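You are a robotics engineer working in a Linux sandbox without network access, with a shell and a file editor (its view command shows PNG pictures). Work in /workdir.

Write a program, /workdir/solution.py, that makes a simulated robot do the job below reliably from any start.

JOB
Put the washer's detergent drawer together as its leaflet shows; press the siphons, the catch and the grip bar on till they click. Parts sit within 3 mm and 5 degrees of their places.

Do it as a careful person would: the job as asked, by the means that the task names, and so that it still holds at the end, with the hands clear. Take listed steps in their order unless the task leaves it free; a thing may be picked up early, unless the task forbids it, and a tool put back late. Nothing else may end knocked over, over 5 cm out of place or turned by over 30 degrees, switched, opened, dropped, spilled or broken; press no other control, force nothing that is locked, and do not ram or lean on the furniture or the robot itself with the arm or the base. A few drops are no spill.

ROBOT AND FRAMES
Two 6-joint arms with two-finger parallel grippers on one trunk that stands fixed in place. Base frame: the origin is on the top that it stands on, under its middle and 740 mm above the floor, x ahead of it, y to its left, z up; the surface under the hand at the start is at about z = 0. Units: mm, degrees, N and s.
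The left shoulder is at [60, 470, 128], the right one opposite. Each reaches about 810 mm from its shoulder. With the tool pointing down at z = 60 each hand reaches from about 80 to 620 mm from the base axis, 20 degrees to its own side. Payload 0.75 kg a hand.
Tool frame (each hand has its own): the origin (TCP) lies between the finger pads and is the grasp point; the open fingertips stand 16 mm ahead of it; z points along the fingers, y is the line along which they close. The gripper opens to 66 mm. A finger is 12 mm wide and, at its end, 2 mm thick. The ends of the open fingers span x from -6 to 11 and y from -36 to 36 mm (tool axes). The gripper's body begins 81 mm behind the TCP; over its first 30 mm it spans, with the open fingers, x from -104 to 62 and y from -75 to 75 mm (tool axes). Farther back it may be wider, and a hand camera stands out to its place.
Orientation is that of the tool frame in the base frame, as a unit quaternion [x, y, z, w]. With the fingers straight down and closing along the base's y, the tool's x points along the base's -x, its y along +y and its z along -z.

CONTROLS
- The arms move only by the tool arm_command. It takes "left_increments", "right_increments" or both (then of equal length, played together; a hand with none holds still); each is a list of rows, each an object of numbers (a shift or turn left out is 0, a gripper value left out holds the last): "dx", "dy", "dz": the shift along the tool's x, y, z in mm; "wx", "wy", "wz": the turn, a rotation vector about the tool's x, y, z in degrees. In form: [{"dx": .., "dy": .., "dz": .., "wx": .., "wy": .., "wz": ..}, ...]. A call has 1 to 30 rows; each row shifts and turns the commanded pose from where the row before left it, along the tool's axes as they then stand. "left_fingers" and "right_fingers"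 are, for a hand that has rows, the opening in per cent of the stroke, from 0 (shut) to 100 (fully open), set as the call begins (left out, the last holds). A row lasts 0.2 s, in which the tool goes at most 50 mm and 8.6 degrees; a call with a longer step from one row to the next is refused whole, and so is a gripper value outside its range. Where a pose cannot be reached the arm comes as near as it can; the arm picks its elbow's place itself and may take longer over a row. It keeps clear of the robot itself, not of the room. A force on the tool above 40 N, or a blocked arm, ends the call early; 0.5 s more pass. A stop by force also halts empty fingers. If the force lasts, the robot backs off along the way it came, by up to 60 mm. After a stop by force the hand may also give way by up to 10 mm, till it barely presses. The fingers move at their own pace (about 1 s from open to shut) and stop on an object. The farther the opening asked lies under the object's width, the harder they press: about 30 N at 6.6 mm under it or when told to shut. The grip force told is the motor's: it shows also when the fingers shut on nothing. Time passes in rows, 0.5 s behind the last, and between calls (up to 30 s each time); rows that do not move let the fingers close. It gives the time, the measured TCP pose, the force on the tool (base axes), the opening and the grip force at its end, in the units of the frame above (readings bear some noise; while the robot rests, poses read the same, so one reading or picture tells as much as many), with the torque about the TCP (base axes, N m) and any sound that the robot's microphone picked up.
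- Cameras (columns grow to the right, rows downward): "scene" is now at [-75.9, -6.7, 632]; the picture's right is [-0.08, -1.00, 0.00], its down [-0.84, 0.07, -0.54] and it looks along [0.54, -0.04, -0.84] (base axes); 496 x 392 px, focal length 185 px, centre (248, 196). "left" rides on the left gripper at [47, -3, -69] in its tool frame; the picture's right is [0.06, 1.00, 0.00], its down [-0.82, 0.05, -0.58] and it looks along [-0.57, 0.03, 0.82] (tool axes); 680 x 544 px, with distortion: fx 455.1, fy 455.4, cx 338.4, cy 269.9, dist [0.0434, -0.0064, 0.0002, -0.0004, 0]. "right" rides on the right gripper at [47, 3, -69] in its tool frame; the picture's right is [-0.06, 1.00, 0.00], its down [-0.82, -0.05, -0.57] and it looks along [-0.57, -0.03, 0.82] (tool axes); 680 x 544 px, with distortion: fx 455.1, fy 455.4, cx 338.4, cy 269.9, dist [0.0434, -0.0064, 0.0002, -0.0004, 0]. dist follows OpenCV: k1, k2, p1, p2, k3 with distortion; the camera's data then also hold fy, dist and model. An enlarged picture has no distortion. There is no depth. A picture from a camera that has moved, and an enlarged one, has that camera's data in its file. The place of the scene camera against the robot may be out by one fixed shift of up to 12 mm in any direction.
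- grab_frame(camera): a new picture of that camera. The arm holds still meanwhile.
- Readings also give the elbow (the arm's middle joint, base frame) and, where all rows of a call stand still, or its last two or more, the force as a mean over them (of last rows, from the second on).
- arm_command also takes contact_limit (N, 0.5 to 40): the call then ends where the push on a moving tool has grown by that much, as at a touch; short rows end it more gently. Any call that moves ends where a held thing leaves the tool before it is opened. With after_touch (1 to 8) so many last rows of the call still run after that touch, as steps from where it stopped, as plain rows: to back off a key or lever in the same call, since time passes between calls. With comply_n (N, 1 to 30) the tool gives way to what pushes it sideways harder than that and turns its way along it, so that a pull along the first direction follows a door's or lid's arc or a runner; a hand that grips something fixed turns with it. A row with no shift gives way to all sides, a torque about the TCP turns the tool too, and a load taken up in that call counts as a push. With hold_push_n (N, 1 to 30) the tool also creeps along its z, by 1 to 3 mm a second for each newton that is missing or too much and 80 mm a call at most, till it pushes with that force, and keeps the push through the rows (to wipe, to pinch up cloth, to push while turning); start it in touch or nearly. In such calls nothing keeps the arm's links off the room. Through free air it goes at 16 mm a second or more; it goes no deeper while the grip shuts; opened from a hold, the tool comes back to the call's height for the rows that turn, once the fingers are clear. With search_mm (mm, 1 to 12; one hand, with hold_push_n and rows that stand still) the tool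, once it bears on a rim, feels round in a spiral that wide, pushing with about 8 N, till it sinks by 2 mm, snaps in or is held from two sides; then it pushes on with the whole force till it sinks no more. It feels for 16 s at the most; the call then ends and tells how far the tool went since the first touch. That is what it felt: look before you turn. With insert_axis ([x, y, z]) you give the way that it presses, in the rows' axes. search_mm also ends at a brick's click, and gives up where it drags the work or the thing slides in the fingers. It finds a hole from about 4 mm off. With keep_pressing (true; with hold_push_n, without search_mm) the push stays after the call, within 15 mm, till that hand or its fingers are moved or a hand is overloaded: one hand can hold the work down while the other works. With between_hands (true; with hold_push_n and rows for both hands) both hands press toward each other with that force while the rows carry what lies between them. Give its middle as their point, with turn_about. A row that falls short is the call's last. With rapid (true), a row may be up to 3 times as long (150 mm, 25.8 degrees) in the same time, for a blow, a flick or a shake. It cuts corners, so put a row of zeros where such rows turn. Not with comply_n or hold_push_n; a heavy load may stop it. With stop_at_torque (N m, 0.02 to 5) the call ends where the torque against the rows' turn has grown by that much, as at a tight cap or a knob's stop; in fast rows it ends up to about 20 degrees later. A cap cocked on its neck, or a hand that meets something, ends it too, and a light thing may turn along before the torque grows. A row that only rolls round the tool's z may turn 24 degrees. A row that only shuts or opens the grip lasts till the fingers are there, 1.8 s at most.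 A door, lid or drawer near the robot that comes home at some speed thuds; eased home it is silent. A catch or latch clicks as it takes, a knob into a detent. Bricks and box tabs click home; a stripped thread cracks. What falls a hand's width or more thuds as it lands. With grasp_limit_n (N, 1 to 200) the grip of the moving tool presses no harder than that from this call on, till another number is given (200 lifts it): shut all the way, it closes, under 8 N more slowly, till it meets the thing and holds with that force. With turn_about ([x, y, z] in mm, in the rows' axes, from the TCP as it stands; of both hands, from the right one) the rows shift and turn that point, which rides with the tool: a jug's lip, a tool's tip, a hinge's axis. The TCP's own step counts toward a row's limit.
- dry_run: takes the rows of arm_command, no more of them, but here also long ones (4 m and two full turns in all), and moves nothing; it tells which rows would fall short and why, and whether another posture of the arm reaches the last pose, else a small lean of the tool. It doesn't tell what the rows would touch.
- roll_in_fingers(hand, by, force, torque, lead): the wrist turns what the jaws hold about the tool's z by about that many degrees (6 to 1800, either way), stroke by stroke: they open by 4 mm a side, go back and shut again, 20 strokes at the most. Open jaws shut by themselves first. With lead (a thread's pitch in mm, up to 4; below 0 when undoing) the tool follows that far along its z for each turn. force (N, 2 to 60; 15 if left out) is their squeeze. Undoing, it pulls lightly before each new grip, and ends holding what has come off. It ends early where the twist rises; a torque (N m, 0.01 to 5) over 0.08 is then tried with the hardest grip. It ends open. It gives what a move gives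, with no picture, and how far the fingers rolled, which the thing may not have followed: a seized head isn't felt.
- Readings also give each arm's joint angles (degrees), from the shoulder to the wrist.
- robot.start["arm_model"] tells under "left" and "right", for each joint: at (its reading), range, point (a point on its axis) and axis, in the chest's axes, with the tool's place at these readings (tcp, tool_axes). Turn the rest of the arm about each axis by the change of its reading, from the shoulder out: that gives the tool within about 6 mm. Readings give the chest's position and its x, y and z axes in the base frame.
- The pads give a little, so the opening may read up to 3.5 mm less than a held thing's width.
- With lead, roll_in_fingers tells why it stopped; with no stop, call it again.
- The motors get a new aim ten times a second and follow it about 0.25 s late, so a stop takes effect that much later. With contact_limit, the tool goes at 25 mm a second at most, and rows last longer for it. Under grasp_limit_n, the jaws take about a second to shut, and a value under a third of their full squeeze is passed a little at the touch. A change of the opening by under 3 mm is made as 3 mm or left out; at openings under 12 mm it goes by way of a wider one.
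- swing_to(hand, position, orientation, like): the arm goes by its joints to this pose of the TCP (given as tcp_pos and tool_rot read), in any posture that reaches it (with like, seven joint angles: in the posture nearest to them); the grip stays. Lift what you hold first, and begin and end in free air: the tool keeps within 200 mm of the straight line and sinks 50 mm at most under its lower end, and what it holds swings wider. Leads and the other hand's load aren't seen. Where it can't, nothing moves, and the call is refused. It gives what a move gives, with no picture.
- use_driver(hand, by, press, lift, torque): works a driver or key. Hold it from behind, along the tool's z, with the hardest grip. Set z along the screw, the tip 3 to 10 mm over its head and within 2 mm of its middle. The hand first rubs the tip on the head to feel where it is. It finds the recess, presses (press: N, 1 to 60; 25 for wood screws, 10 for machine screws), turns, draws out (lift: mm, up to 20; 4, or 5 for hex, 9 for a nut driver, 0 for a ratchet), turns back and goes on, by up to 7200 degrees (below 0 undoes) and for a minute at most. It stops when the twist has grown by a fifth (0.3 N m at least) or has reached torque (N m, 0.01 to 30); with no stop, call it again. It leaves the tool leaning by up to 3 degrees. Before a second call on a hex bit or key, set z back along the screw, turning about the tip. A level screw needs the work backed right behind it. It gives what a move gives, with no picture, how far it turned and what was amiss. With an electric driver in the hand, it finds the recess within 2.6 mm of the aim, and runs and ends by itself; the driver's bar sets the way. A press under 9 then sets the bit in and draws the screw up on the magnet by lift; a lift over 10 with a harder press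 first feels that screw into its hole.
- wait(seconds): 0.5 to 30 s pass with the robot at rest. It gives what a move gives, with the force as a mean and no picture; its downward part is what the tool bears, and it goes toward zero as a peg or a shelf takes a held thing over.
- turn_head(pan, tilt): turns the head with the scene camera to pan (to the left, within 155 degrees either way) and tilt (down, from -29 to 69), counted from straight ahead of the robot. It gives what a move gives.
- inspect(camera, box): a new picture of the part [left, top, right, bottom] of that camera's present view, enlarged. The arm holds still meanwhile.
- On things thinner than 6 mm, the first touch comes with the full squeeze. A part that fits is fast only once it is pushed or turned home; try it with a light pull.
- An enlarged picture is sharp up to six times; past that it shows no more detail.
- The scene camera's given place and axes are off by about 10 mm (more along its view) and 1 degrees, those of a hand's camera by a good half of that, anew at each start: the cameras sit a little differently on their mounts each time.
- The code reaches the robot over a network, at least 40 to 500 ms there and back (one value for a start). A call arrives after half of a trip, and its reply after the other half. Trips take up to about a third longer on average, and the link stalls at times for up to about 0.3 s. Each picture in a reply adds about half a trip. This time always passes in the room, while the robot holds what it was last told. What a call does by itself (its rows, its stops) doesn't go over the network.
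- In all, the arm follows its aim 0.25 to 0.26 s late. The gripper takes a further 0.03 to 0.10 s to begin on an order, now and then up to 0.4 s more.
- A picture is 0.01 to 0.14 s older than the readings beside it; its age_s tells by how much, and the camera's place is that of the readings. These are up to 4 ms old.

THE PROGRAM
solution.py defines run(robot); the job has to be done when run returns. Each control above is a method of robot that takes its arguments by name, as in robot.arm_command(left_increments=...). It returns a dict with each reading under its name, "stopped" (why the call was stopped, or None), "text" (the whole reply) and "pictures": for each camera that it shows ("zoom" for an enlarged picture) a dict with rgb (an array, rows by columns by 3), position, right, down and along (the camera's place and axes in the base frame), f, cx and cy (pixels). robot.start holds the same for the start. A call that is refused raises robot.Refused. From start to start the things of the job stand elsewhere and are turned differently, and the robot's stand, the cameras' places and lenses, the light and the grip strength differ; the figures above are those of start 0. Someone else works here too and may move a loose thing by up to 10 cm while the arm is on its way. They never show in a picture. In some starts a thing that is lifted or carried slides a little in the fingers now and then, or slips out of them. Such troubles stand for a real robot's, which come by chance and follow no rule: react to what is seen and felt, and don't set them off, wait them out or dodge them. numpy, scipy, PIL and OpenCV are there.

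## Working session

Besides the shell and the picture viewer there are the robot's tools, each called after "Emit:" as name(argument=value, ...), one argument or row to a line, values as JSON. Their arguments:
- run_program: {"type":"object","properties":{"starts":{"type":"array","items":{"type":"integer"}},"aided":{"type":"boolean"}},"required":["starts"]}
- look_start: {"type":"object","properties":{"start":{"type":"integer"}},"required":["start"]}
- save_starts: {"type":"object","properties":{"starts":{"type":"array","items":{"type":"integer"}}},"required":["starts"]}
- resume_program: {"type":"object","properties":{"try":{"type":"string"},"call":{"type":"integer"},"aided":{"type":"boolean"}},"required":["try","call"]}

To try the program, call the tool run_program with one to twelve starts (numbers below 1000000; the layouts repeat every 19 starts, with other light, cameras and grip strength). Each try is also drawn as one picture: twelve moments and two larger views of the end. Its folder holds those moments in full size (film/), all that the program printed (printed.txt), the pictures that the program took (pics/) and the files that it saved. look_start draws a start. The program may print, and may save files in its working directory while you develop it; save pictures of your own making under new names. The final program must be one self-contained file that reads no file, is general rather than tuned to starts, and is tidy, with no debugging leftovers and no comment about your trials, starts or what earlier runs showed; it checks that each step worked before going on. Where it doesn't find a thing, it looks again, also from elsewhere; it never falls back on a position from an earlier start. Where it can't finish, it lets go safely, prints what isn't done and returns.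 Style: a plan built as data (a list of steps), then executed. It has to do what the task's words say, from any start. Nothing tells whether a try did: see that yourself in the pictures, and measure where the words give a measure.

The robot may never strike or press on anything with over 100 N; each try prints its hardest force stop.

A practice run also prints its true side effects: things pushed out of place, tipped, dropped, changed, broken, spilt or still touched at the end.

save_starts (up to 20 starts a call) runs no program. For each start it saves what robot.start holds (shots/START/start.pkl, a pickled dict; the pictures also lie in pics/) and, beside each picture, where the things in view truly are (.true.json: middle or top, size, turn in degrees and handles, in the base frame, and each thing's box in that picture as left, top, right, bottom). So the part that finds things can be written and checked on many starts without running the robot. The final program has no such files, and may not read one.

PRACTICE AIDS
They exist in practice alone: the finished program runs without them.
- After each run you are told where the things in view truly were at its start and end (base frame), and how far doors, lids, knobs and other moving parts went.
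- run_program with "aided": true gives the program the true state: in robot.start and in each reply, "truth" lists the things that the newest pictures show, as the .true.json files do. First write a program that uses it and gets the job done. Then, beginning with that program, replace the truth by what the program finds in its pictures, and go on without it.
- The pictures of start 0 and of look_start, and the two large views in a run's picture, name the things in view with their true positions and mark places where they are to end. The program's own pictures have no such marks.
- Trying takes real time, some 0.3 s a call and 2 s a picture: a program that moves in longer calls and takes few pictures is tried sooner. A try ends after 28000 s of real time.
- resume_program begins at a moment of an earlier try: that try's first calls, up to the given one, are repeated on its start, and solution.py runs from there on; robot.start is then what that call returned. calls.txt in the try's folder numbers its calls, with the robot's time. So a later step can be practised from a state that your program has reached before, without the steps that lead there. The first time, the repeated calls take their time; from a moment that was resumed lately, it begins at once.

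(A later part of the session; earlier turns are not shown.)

```bash
cd /workdir; cat dev/c_vision.py dev/d_arm.py
```

```text
# ---------------------------------------------------------------- pictures and model fitting

# Hue (degrees), its half range and the least saturation of each colour, after white balance.
HUES = {"blue": (212, 25, 0.30), "green": (107, 32, 0.31), "orange": (19, 12, 0.50),
        "brown": (17, 12, 0.38), "yellow": (51, 9, 0.56)}
GREYS = {"white": (70, 90), "grey": (25, 45)}
DIRECTIONS = 8
WORK_AREA = ((-330, 300), (-580, 580))


def ramp(value, low, high):
    return np.clip((value - low) / (high - low), 0, 1)


@dataclass(eq=False)
class Thing:
    """Something on the table; its pose is in the world frame, and None while it is not found."""
    name: str
    shape: Shape
    colour: str = None
    pose: np.ndarray = None

    @property
    def middle(self):
        return apply(self.pose, self.shape.middle)


class View:
    """One undistorted picture, with the pose of its camera in the world frame."""

    def __init__(self, picture, pose, screens, balance):
        self.rgb = np.ascontiguousarray(picture["rgb"])
        self.f = float(picture["f"])
        self.centre = np.array([picture["cx"], picture["cy"]]) - 0.5
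        self.size = np.array(self.rgb.shape[1::-1])
        self.pose = pose
        self.screens = screens
        self.balance = np.float32(balance)
        self.cache = {}

    @cached_property
    def smooth(self):
        return cv2.GaussianBlur(self.rgb.astype(np.float32), (0, 0), 1.0) * self.balance

    @property
    def middle(self):
        return self.pose[:3, 3]

    def project(self, points):
        local = apply(inv(self.pose), points)
        depth = np.maximum(local[..., 2], 1.0)
        return self.centre + self.f * local[..., :2] / depth[..., None], depth

    def inside(self, pixels, border=4):
        return ((pixels > border) & (pixels < self.size - 1 - border)).all(-1)

    def ground(self, pixel, height):
        """Where the ray through a pixel meets a level plane."""
        ray = self.pose[:3, :3] @ np.r_[(np.asarray(pixel) - self.centre) / self.f, 1]
        return self.middle + ray * (height - self.middle[2]) / min(ray[2], -1e-3)

    def tint(self, colour):
        """How much each pixel looks like that colour, from 0 to 1."""
        if colour not in self.cache:
            hue, saturation, value = cv2.split(cv2.cvtColor(self.smooth, cv2.COLOR_RGB2HSV))
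            if colour in HUES:
                middle, spread_, least = HUES[colour]
                away = np.abs((hue - middle + 180) % 360 - 180)
                like = ramp(away, spread_ + 3, spread_ - 3) * ramp(saturation, least - 0.06, least + 0.06)
                like *= ramp(value, 6, 14)
            else:
                glow = 0.12 * ramp(value, 170, 120) * ramp(hue, 100, 70)
                like = ramp(saturation - glow, 0.18, 0.11) * ramp(value, *GREYS[colour])
            self.cache[colour] = like.astype(np.float32)
        return self.cache[colour]

    @cached_property
    def contrast(self):
        """How sharply the brightness changes at each pixel, from 0 to 1."""
        level = np.log(self.smooth.mean(2) + 20)
        across, down = (cv2.Sobel(level, cv2.CV_32F, *order, scale=1 / 8) for order in ((1, 0), (0, 1)))
        return ramp(np.hypot(across, down), 0.025, 0.07)

    @cached_property
    def off_table(self):
        """The pixels that show something beyond the work area."""
        mask = np.ones(self.size[::-1], np.uint8)
        grid = np.stack(np.meshgrid(*(np.linspace(*span, 40) for span in WORK_AREA), [0, 60]), -1).reshape(-1, 3)
        pixels, depth = self.project(grid)
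        hull = cv2.convexHull(pixels[depth > 40].astype(np.int32))
        return cv2.fillConvexPoly(mask, hull, 0)

    def ridges(self, shrink):
        """Edge strength for each direction, in a picture shrunk by a whole factor."""
        if shrink not in self.cache:
            small = cv2.resize(self.smooth, None, fx=1 / shrink, fy=1 / shrink, interpolation=cv2.INTER_AREA)
            across, down = (cv2.Sobel(small, cv2.CV_32F, *order, scale=1 / 8) for order in ((1, 0), (0, 1)))
            xx, yy, xy = (across * across).mean(2), (down * down).mean(2), (across * down).mean(2)
            power = xx + yy
            strength = power / (power + 16) * np.sqrt(power / cv2.dilate(power + 1e-3, np.ones((3, 3))))
            twice = np.arctan2(2 * xy, xx - yy)
            maps = []
            for angle in np.arange(DIRECTIONS) * 2 * np.pi / DIRECTIONS:
                layer = (strength * np.maximum(np.cos(twice - angle), 0) ** 2).astype(np.float32)
                maps.append(cv2.GaussianBlur(layer, (0, 0), 0.7) - 0.5 * cv2.blur(layer, (11, 11)))
            self.cache[shrink] = np.array(maps)
        return self.cache[shrink]

    def hidden(self, points, things):
        """Which world points lie behind the robot or one of these things."""
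        hidden = np.zeros(len(points), bool)
        local = apply(inv(self.pose), points)
        for screen in self.screens:
            hidden |= screen.hides(local)
        for thing in things:
            back = inv(thing.pose)
            eye, open_ = apply(back, self.middle), np.flatnonzero(~hidden)
            own = apply(back, points[open_])
            near = thing.shape.bounds.hides(own, eye, 1.0)
            hidden[open_[near]] = thing.shape.hides(own[near], eye, 0.6)
        return hidden

    def samples(self, thing, others, step=6.0, most=900):
        """Rows of point, tangent and outward normal, in the thing's frame, along its visible edges."""
        eye = apply(inv(thing.pose), self.middle)
        points, rounding, tangents, outward = thing.shape.edges(eye)
        pixels, depth = self.project(apply(thing.pose, points))
        keep = np.flatnonzero(self.inside(pixels) & (depth > 20))
        if len(keep):
            stride = max(step * np.median(depth[keep]) / self.f / thing.shape.spacing, len(keep) / most, 1)
            keep = keep[np.arange(0, len(keep) - 0.5, stride).astype(int)]
            keep = keep[~thing.shape.hides(points[keep], eye)]
            keep = keep[~self.hidden(apply(thing.pose, points[keep]), [o for o in others if o is not thing])]
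        return np.stack([points + rounding, tangents, outward], 1)[keep]

    def normals(self, pose, samples):
        """Pixels of edge samples, the normals there (outward on an outline) and how well they show."""
        points = apply(pose, samples[:, 0])
        pixels, depth = self.project(points)
        along, out = (self.project(points + 0.1 * samples[:, i] @ pose[:3, :3].T)[0] - pixels for i in (1, 2))
        normals = unit(along)[:, ::-1] * [1, -1]
        normals[(normals * out).sum(1) < 0] *= -1
        return pixels, normals, ramp(np.linalg.norm(along, axis=1) * depth / (0.1 * self.f), 0.2, 0.4)

    def match(self, thing, samples, reach):
        """For each sample: its normal, how far off the likeliest edge lies along it, and its strength."""
        pixels, normals, shown = self.normals(thing.pose, samples)
        steps = np.arange(-int(reach) - 3, int(reach) + 4)
        line = (pixels[:, None] + steps[:, None] * normals[:, None]).astype(np.float32)
        sideways = (2.5 * normals[:, None, ::-1] * [1, -1]).astype(np.float32)
        profile = sum(cv2.remap(self.smooth, line + side * sideways, None, cv2.INTER_LINEAR,
                                borderMode=cv2.BORDER_REPLICATE) for side in (-1, 0, 1)) / 3
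        slope = np.sqrt(((profile[:, 3:-1] - profile[:, 1:-3]) ** 2).mean(2)) / 2
        before, middle, after = slope[:, :-2], slope[:, 1:-1], slope[:, 2:]
        strength = middle ** 2 / (middle ** 2 + 2.5 ** 2) * ((middle >= before) & (middle > after))
        rim = np.abs(samples[:, 2]).sum(1) > 0
        if thing.colour:
            tint = cv2.remap(self.tint(thing.colour), line, None, cv2.INTER_LINEAR)
            inner, outer = np.maximum(tint[:, :-6], tint[:, 1:-5]), tint[:, 6:]
            own = np.where(rim[:, None], inner, np.minimum(inner, outer))
            strength = strength * (0.1 + 0.9 * own)
        offsets = steps[3:-3]
        best = (strength * np.exp(-0.5 * (offsets / (0.6 * reach)) ** 2)).argmax(1)
        index = np.arange(len(best)), best
        curve = np.minimum(before[index] - 2 * middle[index] + after[index], -1e-6)
        offset = offsets[best] + np.clip(0.5 * (before[index] - after[index]) / curve, -0.5, 0.5)
        return normals, offset, strength[index] * shown, np.where(rim, 1.0, 0.5) * shown

    def gradient(self, points, normals):
        """How many pixels along its normal each point moves for a millimetre along the world's axes."""
        local = apply(inv(self.pose), points)
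        rows = np.c_[normals, -(normals * local[:, :2]).sum(1) / local[:, 2]] * self.f / local[:, 2:]
        return rows @ self.pose[:3, :3].T, float(np.median(self.f / local[:, 2]))

    def silhouette(self, shape, pose, scale=1.0, corner=(0, 0), size=None):
        size = self.size if size is None else size
        mask = np.zeros((int(size[1]), int(size[0])), np.uint8)
        pixels = ((self.project(apply(pose, shape.corners))[0] - corner + 0.5) * scale - 0.5).clip(-4000, 4000)
        for hull in np.split((pixels * 8).round().astype(np.int32), shape.splits):
            cv2.fillConvexPoly(mask, cv2.convexHull(hull), 1, shift=3)
        return mask

    def robot_mask(self):
        if "robot" not in self.cache:
            grid = np.stack(np.meshgrid(*(np.arange(2, side, 4) for side in self.size)), -1)
            rays = np.c_[(grid.reshape(-1, 2) - self.centre) / self.f, np.ones(grid.size // 2)]
            mask = np.any([screen.hides(rays * 900) for screen in self.screens], 0).reshape(grid.shape[:2])
            mask = cv2.dilate(mask.astype(np.uint8), np.ones((3, 3)))
            self.cache["robot"] = cv2.resize(mask, tuple(self.size.tolist()), interpolation=cv2.INTER_NEAREST)
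        return self.cache["robot"]


def doubt(shift, turn):
    """The covariance of a pose that is known to so many mm and degrees."""
    return np.diag(np.r_[np.broadcast_to(shift, 3), np.broadcast_to(turn, 3)].astype(float) ** 2)


@dataclass
class Fit:
    """The share of each (view, thing)'s edges that the picture bears out, and what doubt is left."""
    support: dict
    counts: dict
    covariance: dict

    def score(self, *members):
        pairs = [pair for pair in self.support if all(member in pair for member in members)]
        return sum(self.support[p] * self.counts[p] for p in pairs) / (sum(self.counts[p] for p in pairs) + 8)


def fit(pairs, priors, others, reaches=(8, 6, 4, 3, 2.5)):
    """Moves the views and things in `priors` (each with its expected pose and covariance) till the
    edges of the (view, thing) pairs lie on those in the pictures. `others` may hide them."""
    slots = {item: slice(6 * i, 6 * i + 6) for i, item in enumerate(priors)}
    weights = {item: np.linalg.inv(covariance) for item, (_, covariance) in priors.items()}
    samples, result = {}, Fit({}, {}, {})
    for round_, reach in enumerate(reaches):
        blocks = []
        for view, thing in pairs:
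            if round_ % 3 == 0:
                samples[view, thing] = view.samples(thing, others, 6 if round_ else 8)
            found = samples[view, thing]
            if len(found) < 4:
                continue
            normals, offset, strength, worth = view.match(thing, found, reach)
            points = apply(thing.pose, found[:, 0])
            gradient, scale = view.gradient(points, normals)
            rows = np.zeros((len(found), 6 * len(priors)))
            for item, sign in ((thing, 1), (view, -1)):
                if item in slots:
                    rows[:, slots[item]] = sign * np.c_[gradient, np.radians(np.cross(points - item.middle, gradient))]
            noise = float(np.hypot(0.5, 0.12 * scale))
            blocks.append((rows, offset, strength * worth * min(1, 60 / len(found) + 0.1) / noise ** 2, noise))
            hits = np.minimum(1.3 * strength, 1) * np.exp(-0.5 * (offset / (1.6 * noise + 0.4)) ** 2)
            result.support[view, thing] = float(hits @ worth / (worth.sum() + 1e-6))
            result.counts[view, thing] = len(found)
        step = np.zeros(6 * len(priors))
        for tighten in (2.5, 3.5, 4.5):
            matrix, vector = np.zeros((len(step), len(step))), np.zeros(len(step))
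            for item, slot in slots.items():
                matrix[slot, slot] = weights[item]
                vector[slot] = weights[item] @ twist_between(item.pose, priors[item][0], item.middle)
            for rows, offset, weight, noise in blocks:
                width = max(reach / tighten, 1.3 * noise)
                weight = weight * min(1, (2 * noise / width) ** 2) / (1 + ((offset - rows @ step) / width) ** 2) ** 1.5
                matrix += rows.T @ (rows * weight[:, None])
                vector += rows.T @ (weight * offset)
            step = np.linalg.solve(matrix, vector)
        for item, slot in slots.items():
            item.pose = nudged(item.pose, step[slot], item.middle)
    covariance = np.linalg.inv(matrix)
    result.covariance = {item: covariance[slot, slot] for item, slot in slots.items()}
    return result


def sweep(view, things, others, motions, reach, keep=3):
    """Tries rigid motions of the things, each with all shifts across the picture up to `reach` pixels.
    Returns the best few as (motion, shift in pixels)."""
    shrink = 2 if reach < 50 else 3 if reach < 110 else 4
    half = int(reach / shrink) + 1
    maps = np.pad(view.ridges(shrink), ((0, 0), (half, half), (half, half)))
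    windows = np.lib.stride_tricks.sliding_window_view(maps, (2 * half + 1,) * 2, (1, 2))
    found = [view.samples(thing, others, 8, 500) for thing in things]
    world = np.concatenate([np.stack([apply(t.pose, s[:, 0]), s[:, 1] @ t.pose[:3, :3].T, 0 * s[:, 2]], 1)
                            for t, s in zip(things, found)])
    world = world[::1 + len(world) // 350]
    if len(world) < 8:
        return []
    offsets = np.arange(-half, half + 1)
    nearness = 1 - 0.12 * (offsets[:, None] ** 2 + offsets ** 2) / half ** 2
    peaks = []
    for motion in motions:
        pixels, normals, shown = view.normals(motion, world)
        use = view.inside(pixels) & (shown > 0.5)
        cells = ((pixels[use] + 0.5) / shrink).astype(int)
        bins = (np.arctan2(normals[use, 1], normals[use, 0]) / np.pi * DIRECTIONS).round().astype(int) % DIRECTIONS
        share = 1 / np.sqrt(np.bincount(bins, minlength=DIRECTIONS)[bins] + 5.0)
        score = np.tensordot((share / (share.sum() + 1)).astype(np.float32),
                             windows[bins, cells[:, 1], cells[:, 0]], 1) * nearness
        for _ in range(2):
            row, column = np.unravel_index(score.argmax(), score.shape)
            peaks.append((score[row, column], motion, shrink * np.array([column - half, row - half], float)))
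            score[max(row - 2, 0):row + 3, max(column - 2, 0):column + 3] = -1
    peaks.sort(key=lambda peak: -peak[0])
    chosen, seen = [], []
    for _, motion, shift in peaks:
        pixels = view.project(apply(motion, world[::8, 0]))[0] + shift
        if all(np.abs(pixels - other).mean() > 1.2 * shrink for other in seen):
            seen.append(pixels)
            chosen.append((motion, shift))
        if len(chosen) == keep:
            break
    return chosen


def pan(view, point, shift):
    """The turn about the camera that moves a point's image by so many pixels."""
    pixel = view.project(point)[0]
    start, end = (unit(view.pose[:3, :3] @ np.r_[(p - view.centre) / view.f, 1]) for p in (pixel, pixel + shift))
    return nudged(np.eye(4), np.r_[0, 0, 0, np.degrees(np.cross(start, end))], view.middle)


def place_camera(view, landmarks, others, shift, turn, offsets=((0, 0, 0),)):
    """Finds a camera's pose from the landmarks in its picture, given its doubt in mm and degrees."""
    expected = view.pose
    aim = view.ground(view.size / 2, 30)
    axis = unit(aim - view.middle)
    steps = int(turn / 0.6)
    motions = [nudged(frame(offset), np.r_[0, 0, 0, axis * roll], aim)
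               for roll in np.linspace(-2 * turn, 2 * turn, 2 * steps + 1) * (steps > 0) for offset in offsets]
    reach = min(170, 2 * view.f * (np.radians(turn) + shift / norm(aim - view.middle)) + 6)
    starts = [inv(pan(view, aim, pixels) @ motion) @ expected
              for motion, pixels in sweep(view, landmarks, others, motions, reach, 2 + int(turn))]
    best = (0.0, expected)
    for view.pose in starts or [expected]:
        result = fit([(view, thing) for thing in landmarks], {view: (expected, doubt(shift, turn))}, others,
                     (14, 10, 8, 6, 4, 3, 2.5) if turn > 1.5 else (8, 6, 4, 3))
        if result.score(view) > best[0]:
            best = (result.score(view), view.pose)
    view.pose = best[1]
    return best[0]


# ---------------------------------------------------------------- the robot's build

JOINT_LOW = np.array([-175.0, -104, 2, -175, -105, -175])
JOINT_HIGH = np.array([175.0, 70, 178, 175, 126, 175])
UPPER_ARM, FOREARM, HAND, CROOK = float(np.hypot(300, 60)), 300.0, 200.0, float(np.degrees(np.arctan2(60, 300)))
SIDES = {"left": -1, "right": 1}
TIP = np.array([3.0, 0.0, 16.0])


def finger_corners(gap, side):
    """The eight corners of a finger in the tool frame: its tip first, then its root."""
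    inner = gap / 2 + 0.15
    tip = [(x, y, z) for x, z in ((-1.95, 16.25), (7.95, 15.75)) for y in (inner, inner + 1.4)]
    root = [(x, y, -44) for x in (-22.1, 21.7) for y in (inner + 5.5, inner + 24.9)]
    return np.array(tip + root) * [1, side, 1]


def block(x, y, z):
    return np.array(list(itertools.product(x, y, z)), float)


def hand_pieces(gap):
    """The hand as convex pieces in the tool frame: the fingers, their roots, rail, motor, bracket, camera."""
    pieces = [finger_corners(gap, side) for side in (-1, 1)]
    pieces += [block((-25, 25), (side * (gap / 2 + 5.5), side * (gap / 2 + 27)), (-82, -44)) for side in (-1, 1)]
    pieces += [block((-30, 30), (-75, 75), (-112, -81)), block((-32, 32), (-30, 30), (-225, -112))]
    for outline_, half in ((((-103, -90), (-118, -122), (-79, -140), (-30, -135), (-30, -112), (-62, -105)), 24),
                           (((52, -70), (63, -87), (49, -97), (30, -92), (38, -79)), 12)):
        pieces.append(np.array([(x, y, z) for x, z in outline_ for y in (-half, half)], float))
    return pieces


def shoulder(hand):
    return np.array([60.0, -470.0 * SIDES[hand], 128.0])


def links(hand, joints):
    """The tool's pose, and a point on each joint's axis and its direction."""
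    side = SIDES[hand]
    base = rot_z(side * joints[0])
    forearm = base @ rot_y(joints[1] + joints[2])
    rolled = forearm @ rot_z(side * joints[3])
    tool = rolled @ rot_y(joints[4]) @ rot_z(side * joints[5])
    elbow = shoulder(hand) + UPPER_ARM * (base @ rot_y(joints[1] + CROOK))[:, 2]
    wrist = elbow + FOREARM * forearm[:, 2]
    points = np.array([shoulder(hand), shoulder(hand), elbow, wrist, wrist, wrist])
    axes = np.array([side * UP, base[:, 1], base[:, 1], side * forearm[:, 2], rolled[:, 1], side * tool[:, 2]])
    return frame(wrist + HAND * tool[:, 2], tool), points, axes


def forward(hand, joints):
    return links(hand, joints)[0]


def jacobian(hand, joints, point=None):
    """Shift of a point on the tool (mm) and turn (degrees) for a degree of each joint."""
    pose, points, axes = links(hand, joints)
    point = pose[:3, 3] if point is None else point
    return np.r_[np.radians(np.cross(axes, point - points)).T, axes.T]


def inverse(hand, pose):
    """Joint angles with the elbow up, as near as the arm reaches, and how much reach it has to spare."""
    side = SIDES[hand]
    wrist = pose[:3, 3] - HAND * pose[:3, 2] - shoulder(hand)
    spare = UPPER_ARM + FOREARM - norm(wrist)
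    span = np.clip(norm(wrist), 20, UPPER_ARM + FOREARM - 0.01)
    heading = np.degrees(np.arctan2(wrist[1], wrist[0]))
    lean = np.degrees(np.arctan2(np.hypot(wrist[0], wrist[1]), wrist[2]))
    upper = lean - np.degrees(np.arccos((UPPER_ARM ** 2 + span ** 2 - FOREARM ** 2) / (2 * UPPER_ARM * span)))
    lower = lean + np.degrees(np.arccos((FOREARM ** 2 + span ** 2 - UPPER_ARM ** 2) / (2 * FOREARM * span)))
    rest = (rot_z(heading) @ rot_y(lower)).T @ pose[:3, :3]
    turns = np.degrees([np.arctan2(rest[1, 2], rest[0, 2]), np.arccos(np.clip(rest[2, 2], -1, 1)),
                        np.arctan2(rest[2, 1], -rest[2, 0])])
    return np.r_[side * heading, upper - CROOK, lower - upper + CROOK, turns * [side, 1, side]], spare


def tool_pose(reply, hand):
    return frame(reply[hand + "_tcp_pos"], Rotation.from_quat(reply[hand + "_tool_rot"]).as_matrix())


def camera_pose(picture):
    left, _, right = np.linalg.svd(np.stack([picture["right"], picture["down"], picture["along"]], 1))
    return frame(picture["position"], left @ right)



def finger_outline(gap):
    """The edges of both fingers that stand out in the hand's own camera."""
    fingers = [finger_corners(gap, side) for side in SIGNS]
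    edges = [line(corners[a], corners[b]) for corners in fingers for a, b in ((0, 4), (0, 2), (3, 7))]
    return Shape([box(1, 1, (-300, -299))], marks=edges)


def find_mount(pictures, told, gap):
    """The camera's true pose in the tool frame, from the fingers in pictures with different backgrounds."""
    stack = np.array([picture["rgb"] for picture in pictures], np.float32)
    fingers = Thing("fingers", finger_outline(gap), pose=np.eye(4))
    mean = stack.mean(0) * 110 / stack.mean()
    clear = 150 * ramp(stack.max(0).max(2, keepdims=True) / stack.mean(), 0.6, 0.8) * np.ones(3)
    pose, score = told, 0.0
    for rgb, reaches in ((clear, (60, 50, 40, 30, 20, 14, 10)), (mean, (8, 6, 4, 3))):
        view = View(dict(pictures[0], rgb=rgb), pose, [], np.ones(3))
        score = fit([(view, fingers)], {view: (told, doubt(5, 0.5))}, [], reaches).score(view)
        pose = view.pose
    return pose, score
```

```bash
cd /workdir; cat dev/f_parts.py; cat dev/t_servo.txt; cat dev/off.py
```

```text
# ---------------------------------------------------------------- the parts and how to find them

X, Y = np.eye(3)[:2]


@dataclass(eq=False)
class Part(Thing):
    """A part to be fitted. `ups` are the directions in it that can point up while it rests, `turns` the
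    turns about its z that leave it alike, and `grasps` pairs of a tool pose in it and the width held."""
    ups: list = field(default_factory=list)
    turns: tuple = (0, 180)
    grasps: list = field(default_factory=list)
    sightings: list = field(default_factory=list)
    on_body: np.ndarray = None


def pinches(point, closing, width, leans, aheads=(6,), penalty=0.0):
    """Grasps round a point that lies `ahead` of the TCP, the fingers leaning about the closing axis."""
    grasps = []
    for lean, flip, ahead in itertools.product(leans, SIGNS, aheads):
        along = rot(closing * lean) @ -UP
        axes = np.stack([np.cross(closing * flip, along), closing * flip, along], 1)
        grasps.append((frame(point - axes @ [TIP[0], 0, ahead], axes), width, penalty + 0.1 * (ahead - aheads[0])))
    return grasps


def leaning(angle):
    return rot_y(angle) @ UP


def make_parts():
    gentle, steep = range(-40, 41, 10), range(-60, 61, 10)
    parts = [Part("long divider", long_divider_shape(), "grey", ups=[UP, X, -X], turns=(0,),
                  grasps=pinches([0, 0, 38], X, 3, gentle))]
    for name, colour in (("liquid flap", "yellow"), ("short divider", "grey")):
        parts.append(Part(name, plate_shape(), colour, ups=[UP, Y],
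                          grasps=pinches([0, 0, 52], Y, 3, steep) + pinches([0, 0, 56], X, 24, steep, (10,), 4)))
    for use, colour, length in (("softener", "blue", 80), ("bleach", "green", 60)):
        parts.append(Part(use + " cup", cup_shape(length), colour, ups=[UP, X, -UP],
                          grasps=pinches([0, length / 2 - 1.5, 51], Y, 3, steep)))
        parts.append(Part(use + " siphon", siphon_shape(), colour, ups=[leaning(80), leaning(110), UP, -UP],
                          turns=tuple(range(0, 360, 15)),
                          grasps=pinches([0, 0, 45], Y, 16, range(0, 101, 10), (7, 10))
                          + pinches([0, 0, 22], Y, 17, range(70, 181, 22), (9,), 1)))
    parts.append(Part("release catch", catch_shape(), "orange", ups=[X, Y, UP, -UP],
                      grasps=pinches([0, 0, 18.6], Y, 32, range(0, 101, 10), (8, 11))
                      + pinches([0, 0, 18.6], X, 18, range(0, 101, 10), (8, 11), 0.5)
                      + pinches([0, 0, 15], Y, 32, range(120, 181, 15), (9,), 1)))
    pegs = [grasp for side in SIGNS for grasp in pinches([30 * side, 0, 70.5], X, 6, range(-70, 71, 20), (12,), 3)]
    parts.append(Part("front panel", panel_shape(), "white", ups=[UP, -Y, unit(Y - 0.19 * UP)], turns=(0,),
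                      grasps=pinches([0, 0, 60], Y, 14, gentle, (7,)) + pegs))
    parts.append(Part("grip bar", bar_shape(), "brown", ups=[UP],
                      grasps=pinches([0, 0, 9.5], Y, 16, gentle, (10,))))
    return {part.name: part for part in parts}


def ground_height(points):
    x, y = points[..., 0], points[..., 1]
    on_board = (x > BOARD_X[0]) & (x < BOARD_X[1]) & (y > BOARD_Y[0]) & (y < BOARD_Y[1])
    on_mat = (np.abs(x) < 85) & (y > -150) & (y < 175)
    return np.where(on_mat, MAT_TOP, np.where(on_board, BOARD_TOP, 0.0))


def resting(shape, up, yaw, spot):
    """The pose of a shape that rests with that direction up and its middle over a spot."""
    tip = unit(np.cross(up, UP)) if abs(up[2]) < 0.99 else X
    axes = rot_z(yaw) @ rot(tip * angle_between(up, UP))
    point = np.r_[spot[:2], 0] - axes @ shape.middle
    point[2] = ground_height(np.asarray(spot)) - (shape.corners @ axes[2]).min()
    return frame(point, axes)


def colour_masks(view, part, known):
    """Where the picture shows the part's colour, and where it can't tell whether the part is there."""
    blind = view.robot_mask() | view.off_table
    for thing in known:
        if thing is not part and thing.colour in (part.colour, "any"):
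            blind |= cv2.dilate(view.silhouette(thing.shape, thing.pose), np.ones((7, 7)))
    mask = (view.tint(part.colour) > 0.5).astype(np.uint8) & (1 - blind)
    return cv2.morphologyEx(mask, cv2.MORPH_OPEN, np.ones((3, 3))), blind


def overlap(view, part, mask, blind):
    """How well the part's silhouette agrees with the patch of its colour, from 0 to 1."""
    own = view.silhouette(part.shape, part.pose)
    whole = own.sum() + 1.0
    around = cv2.dilate(own, np.ones((2 + int(np.sqrt(whole) / 2),) * 2))
    return (own & mask).sum() / max(((own | around & mask) & (1 - blind)).sum(), 0.6 * whole)


def explained(view, part, known):
    """The share of the edges seen inside the part's silhouette that its model accounts for."""
    inner = cv2.erode(view.silhouette(part.shape, part.pose) & (1 - view.robot_mask()), np.ones((7, 7)))
    drawn = np.zeros_like(inner)
    pixels = view.project(apply(part.pose, view.samples(part, known, 2, 4000)[:, 0]))[0].round().astype(int)
    drawn[np.clip(pixels[:, 1], 0, view.size[1] - 1), np.clip(pixels[:, 0], 0, view.size[0] - 1)] = 1
    seen, slack = view.contrast * inner, 0.02 * inner.sum() + 1
    return ((seen * cv2.dilate(drawn, np.ones((5, 5)))).sum() + slack) / (seen.sum() + slack)


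def guesses(view, part, mask, blind, within):
    """Resting poses whose silhouettes match a patch of the part's colour, the best first."""
    found, stride = [], 6 if part.shape.radius > 70 else 10
    _, _, stats, centres = cv2.connectedComponentsWithStats(mask)
    for (left, top, width, height, area), centre in zip(stats[1:], centres[1:]):
        spot = view.ground(centre, 25)
        size = view.f * part.shape.radius / norm(spot - view.middle)
        if area < 0.12 * size ** 2 or not within(spot):
            continue
        scale, half = 30 / size, 42
        corner = np.array([left, top]) - 1.7 * size
        cut = (int((width + 3.4 * size) * scale), int((height + 3.4 * size) * scale))
        shrink = np.c_[np.eye(2) * scale, (0.5 - corner) * scale - 0.5]
        seen, clear = (cv2.warpAffine(layer.astype(np.float32), shrink, cut) for layer in (mask, 1 - blind))
        for rank, up in enumerate(part.ups):
            for yaw in range(0, 180 if abs(up[2]) > 0.99 and len(part.turns) > 1 else 360, stride):
                level = apply(resting(part.shape, up, yaw, spot), part.shape.middle)[2]
                pose = resting(part.shape, up, yaw, view.ground(centre, level))
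                own = view.silhouette(part.shape, pose, scale, centre - half / scale, (2 * half, 2 * half))
                band = cv2.dilate(own, np.ones((11, 11))) - own
                both, shown, beside = (cv2.matchTemplate(layer, template.astype(np.float32), cv2.TM_CCORR)
                                       for layer, template in ((seen, own), (clear, own), (seen, band)))
                score = both / (np.maximum(shown, 0.7 * own.sum()) + beside + 1)
                cell = np.unravel_index(score.argmax(), score.shape)
                pixel = corner + (np.array(cell[::-1]) + half) / scale
                found.append((score[cell], rank, resting(part.shape, up, yaw, view.ground(pixel, level))))
    return sorted(found, key=lambda guess: 0.02 * guess[1] - guess[0])


def alike(part, first, second, shift, turn):
    """Whether two poses of a part differ by no more than that, its symmetry allowed for."""
    near = norm(apply(first, part.shape.middle) - apply(second, part.shape.middle)) <= shift
    return near and norm(rotvec(inv(first) @ nearest_twin(part, second, first))) <= turn


def nearest_twin(part, pose, like):
    """Of the poses in which the part looks the same as in this one, the one nearest to another."""
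    if len(part.turns) > 2:
        spin = np.cross(like[:3, 2], pose[:3, 2])
        return frame(pose[:3, 3], rot(unit(spin) * angle_between(like[:3, 2], pose[:3, 2])) @ like[:3, :3])
    twins = [pose @ frame(axes=rot_z(turn)) for turn in part.turns]
    return max(twins, key=lambda twin: np.trace(twin[:3, :3].T @ like[:3, :3]))


def judge(views, part, known, covariance, masks):
    """Fits a loose part to pictures, from where it is taken to be, and tells how well they bear it out."""
    pairs, priors = [(view, part) for view in views], {part: (part.pose, covariance)}
    reach = np.clip(5 * views[-1].f / norm(part.middle - views[-1].middle), 6, 20)
    result = fit(pairs, priors, known, (reach, 0.7 * reach, 0.5 * reach, 5, 4, 3, 2.5))
    cover = np.mean([overlap(view, part, *masks[view]) for view in views])
    return 0.4 * result.score(part) + 0.4 * cover + 0.2 * np.mean([explained(view, part, known) for view in views])


def search(views, part, known, within=lambda spot: True):
    """Looks for a loose part in the last of these pictures and checks it against all. Returns the
    score and the pose."""
    masks = {view: colour_masks(view, part, known) for view in views}
    before, best, tried = part.pose, (0.0, None), []
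    for likeness, rank, pose in guesses(views[-1], part, *masks[views[-1]], within):
        if len(tried) == 10 or likeness < max(0.45, 0.8 * best[0]):
            break
        if not any(alike(part, pose, other, 10, 22) for other in tried):
            tried.append(pose)
            part.pose = pose
            score = judge(views, part, known, doubt((8, 8, 3), (5, 5, 12)), masks) - 0.005 * rank
            best = max(best, (score, part.pose), key=lambda entry: entry[0])
    part.pose = before
    return best


import pickle
PLAY = np.array([0.15, 1.2, 0.45, 0.4, 0.4, 0.4])
class Arm:
    def __init__(s, robot, hand):
        s.robot, s.hand = robot, hand
        s.read(robot.start); s.aim = s.joints.copy(); s.bias = np.zeros(6); s.log = []
    def read(s, reply):
        s.reply = reply
        pose = tool_pose(reply, s.hand)
        q = np.delete(np.array(reply[s.hand + "_joint angles"], float), 2)
        for _ in range(2):
            J = jacobian(s.hand, q)
            q = q + np.linalg.solve(J.T @ J + 1e-4*np.eye(6), J.T @ twist_between(forward(s.hand, q), pose))
        s.joints = q
    def play(s, path, **k):
        poses = [forward(s.hand, q) for q in [s.aim] + list(path)]
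        rows = []
        for a, b in zip(poses, poses[1:]):
            d = inv(a) @ b
            rows.append(dict(zip(("dx", "dy", "dz", "wx", "wy", "wz"), map(float, [*d[:3, 3], *rotvec(d)]))))
        before = s.joints
        while rows:
            s.read(s.robot.arm_command(**{s.hand + "_increments": rows[:30]}, **k)); rows = rows[30:]
        s.aim = path[-1]
        s.log.append((s.reply['time_s'], s.aim, s.joints, s.bias.copy(), s.reply[s.hand+'_wrist_force'], s.tag, s.goal))
        return s.joints - before
    def go(s, q):
        q = q + s.bias
        n = int(np.abs((q - s.aim) * [2, 2, 1.5, 1, 1, .7]).sum() / 7) + 1
        moved = s.play([s.aim + (q - s.aim) * (i + 1) / n for i in range(n)] + [q, q])
        big = np.abs(moved) > 1
        s.bias[big] = (s.aim - s.joints + PLAY * -np.sign(moved))[big]
    def servo(s, goal, point, tol, K=5, free=False):
        for it in range(10):
            T = forward(s.hand, s.joints); p = apply(T, point)
            J = jacobian(s.hand, s.joints, p)
            err = twist_between(T, goal, p)
            W = np.array([1, 1, .25, 1.0, 1.0, 1.0])
            if free:
                err2 = err - J[:, 1] * err[2] / J[2, 1]
            else: err2 = err
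            if norm(err2[:2]) < tol and norm(err2[3:]) < .5 and abs(err[2]) < 2.5: break
            cost = np.array([.3, 6, 1., .4, .4, .3])
            if free:
                e = np.linalg.solve(J, err2); e[1] = 0
                if abs(err[2]) >= 2.5: e = np.linalg.solve(J, err)
            else:
                A = J * W[:, None]
                e = np.linalg.solve(A.T @ A + np.diag((cost*(1 if abs(err[2])<2.5 else .05)) ** 2), A.T @ (W * err))
            slack = np.clip(K * e / np.array([1,1,.8,1.2,1.2,1.5]), -PLAY, PLAY)
            moved = s.play([s.joints + s.bias + e + slack] * 3)
            full = np.abs(slack) >= PLAY * .99
            short = (e - moved) * np.sign(e)
            corr = np.where(short > 0, np.where(short > .7 * np.abs(e), np.maximum(short, .15 * PLAY), .5*short), short)
            s.bias += np.sign(e) * corr * np.where(full, 1, .5)
        return it, err2
def run(robot):
    rng = np.random.default_rng(int(abs(robot.start['left_tcp_pos'][1] * 10)))
    DOWN = np.diag([-1., 1, -1])
    arms = {h: Arm(robot, h) for h in SIDES}
    for a in arms.values(): a.tag='go'; a.goal=None
    arms['left'].go(inverse('left', frame([250, 400, 300], DOWN))[0])
    a = arms['right']; out = []
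    for trial in range(8):
        free = trial % 2 == 1
        goal = frame([rng.uniform(350, 430), rng.uniform(-90, 30), 100], rot_z(rng.uniform(0, 90)) @ rot_y(-rng.uniform(25, 45)) @ DOWN)
        point = apply(inv(goal), goal[:3, 3] - [0, 0, 50])
        if inverse('right', goal)[1] < 25: goal = shifted(goal, [-30, -40, 0])
        a.tag='go'; a.goal=goal
        a.go(inverse('right', shifted(goal, [-60, -120, 50]))[0])
        a.go(inverse('right', shifted(goal, [0, 0, 40]))[0])
        a.go(inverse('right', goal)[0] + [0, 0, 0, 0, 0, 0])
        for rep in range(2):
            a.tag='servo'; a.goal=goal
            it, err = a.servo(goal, point, 0.3, free=free)
            a.tag='centre'; a.play([a.joints + a.bias] * 2)
            T = forward(a.hand, a.joints); e1 = twist_between(T, goal, apply(T, point))
            out.append(f'{int(free)} {it} {norm(err[:2]):.2f} z{e1[2]:.1f}')
            goal = shifted(goal, [*rng.normal(0, 1.5, 2), 0])
        q = a.joints.copy(); a.tag='drop'
        moved = a.play([q + a.bias + np.array([0, 1.2 + .5, 0, 0, 0, 0]) * k for k in (.6, .8, 1, 1, 1)])
        out.append(str(moved.round(2)))
        print(' | '.join(out)); out = []
    pickle.dump(a.log, open('log.pkl', 'wb'))
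# offline helpers
import json,glob,sys,pickle,time,os
from PIL import Image
for f in sorted(glob.glob('/workdir/dev/[a-z]_*.py')): exec(compile(open(f).read(),f,'exec'))
np.set_printoptions(precision=2,suppress=True,linewidth=200)
def loadpic(path):
    c=json.load(open(path[:-4]+'.json')); c={k:np.array(v) if isinstance(v,list) else v for k,v in c.items()}
    c['rgb']=np.array(Image.open(path).convert('RGB')); return c
def startmount(s,h):
    d=pickle.load(open(f'/workdir/shots/{s}/start.pkl','rb')); return inv(tool_pose(d,h))@camera_pose(d['pictures'][h])
def own_screens(M,gap=66,m=4): return [Screen(apply(inv(M),p),m) for p in hand_pieces(gap)[:4]]
def draw(view,things,sc=1,others=None):
    im=cv2.resize(view.rgb,None,fx=sc,fy=sc,interpolation=cv2.INTER_CUBIC)
    for t in things:
        s=view.samples(t,things if others is None else others,4,3000)
        for u in (view.project(apply(t.pose,s[:,0]))[0]+.5)*sc-.5: cv2.circle(im,tuple((u*16).round().astype(int)),11,(255,0,0) if t.colour not in('orange','brown') else (0,255,255),-1,cv2.LINE_AA,4)
    return im
def sheet(ims,cols,out='/tmp/m.png',sc=1,flip=True,labels=None):
    ims=[cv2.resize(i[::-1,::-1] if flip else i,None,fx=sc,fy=sc,interpolation=cv2.INTER_AREA) for i in ims]
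    h=max(i.shape[0] for i in ims); w=max(i.shape[1] for i in ims)
    M=np.zeros((h*((len(ims)+cols-1)//cols),w*cols,3),np.uint8)
    for k,i in enumerate(ims):
        if labels: cv2.putText(i,str(labels[k]),(3,14),0,.45,(255,255,0),1)
        M[k//cols*h:k//cols*h+i.shape[0],k%cols*w:k%cols*w+i.shape[1]]=i
    Image.fromarray(M).save(out)
def truth(s):
    d={}
    for c in ['scene','left','right']:
        for t in json.load(open(f'/workdir/shots/{s}/pics/000_{c}.true.json'))['things']: d[t['name']]=t
    return d
```

```bash
cd /workdir; cat dev/k0.py; cat dev/loc9b.py; cat /tmp/find2.py; cat shots/0/pics/000_scene.true.json | head -c 3500; ls runs | tail -30
```

```text
import numpy as np, cv2
from scipy.spatial.transform import Rotation as Rot
np.set_printoptions(precision=2,suppress=True,linewidth=200)
def rot(v): return cv2.Rodrigues(np.radians(np.asarray(v,float)))[0]
def rotvec(R): return np.degrees(Rot.from_matrix(R[:3,:3]).as_rotvec())
def Rx(a): return rot([a,0,0])
def Ry(a): return rot([0,a,0])
def Rz(a): return rot([0,0,a])
def frame(p=(0,0,0),R=None):
    T=np.eye(4); T[:3,3]=p
    if R is not None: T[:3,:3]=R
    return T
def inv(T): return frame(-T[:3,:3].T@T[:3,3],T[:3,:3].T)
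DOWN=np.diag([-1.,1,-1])
LO=np.array([-175,-104,2,-175,-105,-175.]); HI=np.array([175,70,178,175,126,175.])
UP,FORE,HAND,CR=np.hypot(300,60),300.,200.,np.degrees(np.arctan2(60,300))
def fk(h,q):
    s=1 if h=='right' else -1
    A=Rz(s*q[0]); F=A@Ry(q[1]+q[2]); R=F@Rz(s*q[3])@Ry(q[4])@Rz(s*q[5])
    return frame(np.array([60,-470*s,128.])+UP*(A@Ry(q[1]+CR))[:,2]+FORE*F[:,2]+HAND*R[:,2],R)
def ik(h,T,near=None):
    s=1 if h=='right' else -1
    w=T[:3,3]-HAND*T[:3,2]-[60,-470*s,128.]; d=np.linalg.norm(w)
    if d>UP+FORE-1 or d<30: return None
    az=np.degrees(np.arctan2(w[1],w[0])); b=np.degrees(np.arctan2(np.hypot(*w[:2]),w[2]))
    a1=np.degrees(np.arccos((UP**2+d*d-FORE**2)/(2*UP*d))); a2=np.degrees(np.arccos((FORE**2+d*d-UP**2)/(2*FORE*d)))
    q2=b-a1-CR; W=(Rz(az)@Ry(b+a2)).T@T[:3,:3]
    q=np.array([s*az,q2,b+a2-q2,s*np.degrees(np.arctan2(W[1,2],W[0,2])),np.degrees(np.arccos(np.clip(W[2,2],-1,1))),s*np.degrees(np.arctan2(W[2,1],-W[2,0]))])
    return q if (q>LO).all() and (q<HI).all() else None
def tcp(r,h): return frame(r[h+'_tcp_pos'],Rot.from_quat(r[h+'_tool_rot']).as_matrix())
def camT(c):
    U,_,V=np.linalg.svd(np.stack([c['right'],c['down'],c['along']],1)); return frame(c['position'],U@V)
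def row(A,B):
    d=inv(A)@B; return dict(zip(('dx','dy','dz','wx','wy','wz'),map(float,[*d[:3,3],*rotvec(d)])))
class B:
    def __init__(s,robot):
        s.robot=robot; s.r=robot.start; s.cmd={h:tcp(s.r,h) for h in ('left','right')}
        s.M={h:inv(tcp(s.r,h))@camT(s.r['pictures'][h]) for h in s.cmd}
    def play(s,h,Ts,**k):
        rs=[row(a,b) for a,b in zip([s.cmd[h]]+Ts,Ts)]; s.cmd[h]=Ts[-1]
        while rs:
            s.r=s.robot.arm_command(**{h+'_increments':rs[:30]},**k); rs=rs[30:]
            if s.r['stopped']: print('STOP',s.r['stopped'])
    def go(s,h,T,**k):
        q0,q1=ik(h,s.cmd[h]),ik(h,T)
        if q1 is None: print('unreachable',T[:3,3]); return False
        n=1
        while True:
            Ts=[fk(h,q0+(q1-q0)*i/n) for i in range(n+1)]
            if all(np.linalg.norm(a[:3,3]-b[:3,3])<45 and np.linalg.norm(rotvec(inv(a)@b))<8 for a,b in zip(Ts,Ts[1:])): break
            n+=1
        s.play(h,Ts[1:]+[Ts[-1]],**k); return True
    def look_pose(s,h,P,dist,az,el):
        a,e=np.radians([az,el])
        z=np.array([np.cos(a)*np.cos(e),np.sin(a)*np.cos(e),-np.sin(e)])
        x=np.array([-np.sin(a),np.cos(a),0]); y=np.cross(z,x)
        return frame(np.array(P)-dist*z,np.stack([x,y,z],1))@inv(s.M[h])
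    def zoom(s,h,P,w):
        C=tcp(s.r,h)@s.M[h]; d=(inv(C)@[*P,1])[:3]
        u,v=338.4+455*d[0]/d[2],269.9+455*d[1]/d[2]; a=max(57,min(339,w/2*455/d[2])); b=a*.8
        u=min(max(u,a),680-a); v=min(max(v,b),544-b)
        return s.robot.inspect(camera=h,box=[int(u-a),int(v-b),int(u+a),int(v+b)])
import os; os.environ['OPENBLAS_NUM_THREADS']='1'
exec(open('/workdir/dev/off.py').read())
cv2.setNumThreads(1)
body=Thing('body',body_shape(),'white'); board=Thing('board',board_shape())
ld=Thing('ld',long_divider_shape()); fl=Thing('fl',plate_shape()); sd=Thing('sd',plate_shape())
out=pickle.load(open('/workdir/dev/loc9.pkl','rb'))
for s in out:
    c=truth(s)['detergent drawer board']['centre']; board.pose=frame([c[0]+10,c[1]-10,0]); body.pose=frame([c[0]+10,c[1]-10,11])
    ld.pose=board.pose@frame([-134.5,0,9]); fl.pose=board.pose@frame([-70,310,9],rot_z(90)); sd.pose=board.pose@frame([-130,310,9],rot_z(90)); A=[body,board,ld,fl,sd]
    res=[]
    for h,f,C,T,sc,M,r,cov in out[s]:
        v=View(loadpic(f),T,own_screens(M),[.93,1,1.08])
        for k in range(2): R=fit([(v,t) for t in A],{v:(v.pose,doubt(50,15))},A,(8,6,5,4,3,2.5))
        res.append((h,f,C,v.pose,R.score(v),M,r,R.covariance[v]))
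    out[s]=res; print(s,np.array([r[4] for r in res]))
pickle.dump(out,open('/workdir/dev/loc9.pkl','wb'))
import os; os.environ['OPENBLAS_NUM_THREADS']='1'
exec(open('/workdir/dev/off.py').read()); cv2.setNumThreads(1)
L=pickle.load(open('/workdir/dev/loc9.pkl','rb'))
COL={};ims=[];labs=[]
for s in eval(sys.argv[1]):
    T=truth(s); c=T['detergent drawer board']['centre']; W=frame([c[0]+10,c[1]-10,0])
    P=make_parts(); body=Thing('body',body_shape(),'white',frame([0,0,11])); board=Thing('board',board_shape(),None,np.eye(4))
    leaf=Thing('leaf',Shape([box((0,20),(-210,250),(0,310))]),'any',frame([162,0,0],rot_y(30)))
    for n,(x,y) in RACKS.items(): P[n].pose=frame([x,y,9],rot_z(0 if n[0:2]=='lo' else 90))
    for hand,idx,names in (('left',(5,6,7),('front panel','grip bar')),('right',(14,15,16,17),('softener cup','bleach cup','softener siphon','bleach siphon','release catch'))):
        r=L[s][0 if hand=='left' else 9]; v=View(loadpic(r[1]),inv(W)@r[3],[],np.ones(3)); m=v.silhouette(body.shape,body.pose)>0
        white=np.percentile(v.smooth[m],70,axis=0); bal=175/white
        for i in idx:
            r=L[s][i]
            if r[4]<.68: continue
            v=View(loadpic(r[1]),inv(W)@r[3],own_screens(r[5],66,5),bal); o=[]
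            for n in names: P[n].pose=None
            for n in names:
                known=[t for t in [body,board,leaf,*P.values()] if t.pose is not None]
                t0=time.time(); sc,pose=search([v],P[n],known); dt=time.time()-t0
                if pose is None: o.append('--'); continue
                P[n].pose=pose; mid=apply(W,P[n].middle); e=norm(mid-T[n]['centre']) if n in T else -1
                o.append('%.2f e%.0f t%.0f/%s'%(sc,e,angle_between(pose[:3,2],UP),T[n]['tilt'] if n in T else '?'))
                if sc>.68 and e<5:
                    m=(cv2.erode(v.silhouette(P[n].shape,pose),np.ones((4,4)))*(1-v.robot_mask()))>0; h=cv2.cvtColor(v.smooth,cv2.COLOR_RGB2HSV)[m]
                    COL.setdefault(n,[]).append(np.percentile(h*[1,100,1],[8,50,92],axis=0).T.ravel())
                if sc<.6: P[n].pose=None
            print(s,i,' | '.join(x.ljust(17) for x in o))
            ims.append(draw(v,[P[n] for n in names if P[n].pose is not None])); labs.append(f'{s}/{i}')
pickle.dump((ims,labs),open('/tmp/ims%s.pkl'%sys.argv[2],'wb'))

for n,a in COL.items(): print(n.ljust(16),'min',np.min(a,0).round().astype(int),'max',np.max(a,0).round().astype(int))
{"time_s": 0.0, "things": [{"name": "long divider", "centre": [251.0, 0.0, 33.0], "size": [253.0, 9.0, 48.0], "yaw": -90.0, "tilt": 0, "foot_top_z": [9.0, 57.0], "box": [200, 204, 270, 215]}, {"name": "short divider", "centre": [259.0, 310.0, 40.0], "size": [65.0, 3.0, 62.0], "yaw": -90.0, "tilt": 0, "foot_top_z": [9.0, 71.0], "box": [139, 208, 162, 217]}, {"name": "liquid flap", "centre": [319.0, 310.0, 40.0], "size": [65.0, 3.0, 62.0], "yaw": -90.0, "tilt": 0, "foot_top_z": [9.0, 71.0], "box": [143, 194, 165, 204]}, {"name": "softener cup", "centre": [343.0, -392.0, 39.0], "size": [80.0, 54.0, 60.0], "yaw":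 -58.0, "tilt": 0, "foot_top_z": [9.0, 69.0], "box": [317, 173, 343, 197]}, {"name": "bleach cup", "centre": [400.0, -258.0, 39.0], "size": [60.0, 54.0, 60.0], "yaw": -94.0, "tilt": 0, "foot_top_z": [9.0, 69.0], "box": [286, 168, 305, 184]}, {"name": "front panel", "centre": [449.0, 239.0, 46.0], "size": [21.0, 152.0, 74.0], "yaw": -90.0, "tilt": 0, "foot_top_z": [9.0, 83.0], "box": [169, 153, 183, 191]}, {"name": "softener siphon", "centre": [427.0, -345.0, 22.0], "size": [28.0, 28.0, 53.0], "yaw": -104.0, "tilt": 80, "foot_top_z": [-2.0, 45.0], "box": [309, 165, 316, 178]}, {"name": "bleach siphon", "centre": [529.0, -379.0, 22.0], "size": [28.0, 28.0, 53.0], "yaw": 24.0, "tilt": 80, "foot_top_z": [-2.0, 45.0], "box": [308, 151, 320, 158]}, {"name": "release catch", "centre": [233.0, -298.0, 18.0], "size": [32.0, 18.0, 25.0], "yaw": 58.0, "tilt": 90, "foot_top_z": [9.0, 27.0], "box": [309, 206, 319, 216]}, {"name": "grip bar", "centre": [419.0, 287.0, 17.0], "size": [16.0, 90.0, 15.0], "yaw": -104.0, "tilt": 0, "foot_top_z": [9.0, 24.0], "box": [160, 172, 170, 191]}, {"name": "drawer body", "centre": [389.0, 3.0, 37.0], "size": [267.0, 132.0, 52.0], "yaw": -90.0, "tilt": 0, "foot_top_z": [11.0, 63.0], "box": [199, 163, 268, 199]}, {"name": "detergent drawer board", "centre": [379.0, 10.0, 12.0], "size": [820.0, 336.0, 23.0], "yaw": -90.0, "tilt": 0, "foot_top_z": [0.0, 23.0], "box": [120, 154, 340, 232]}, {"name": "detergent drawer leaflet", "centre": [649.0, 10.0, 133.0], "size": [420.0, 193.0, 265.0], "yaw": -90.0, "tilt": 0, "foot_top_z": [0.0, 265.0], "box": [172, 82, 277, 160]}]}003_start0
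004_start0
005_start0
006_start0
007_start0
008_start1
009_start0
009_start1
009_start10
009_start12
009_start15
009_start18
009_start2
009_start3
009_start4
009_start5
009_start7
009_start9
010_start0
010_start1
010_start2
010_start3
011_start0
011_start2
012_start0
013_start0
014_start0
014_start1
014_start2
015_start0
```

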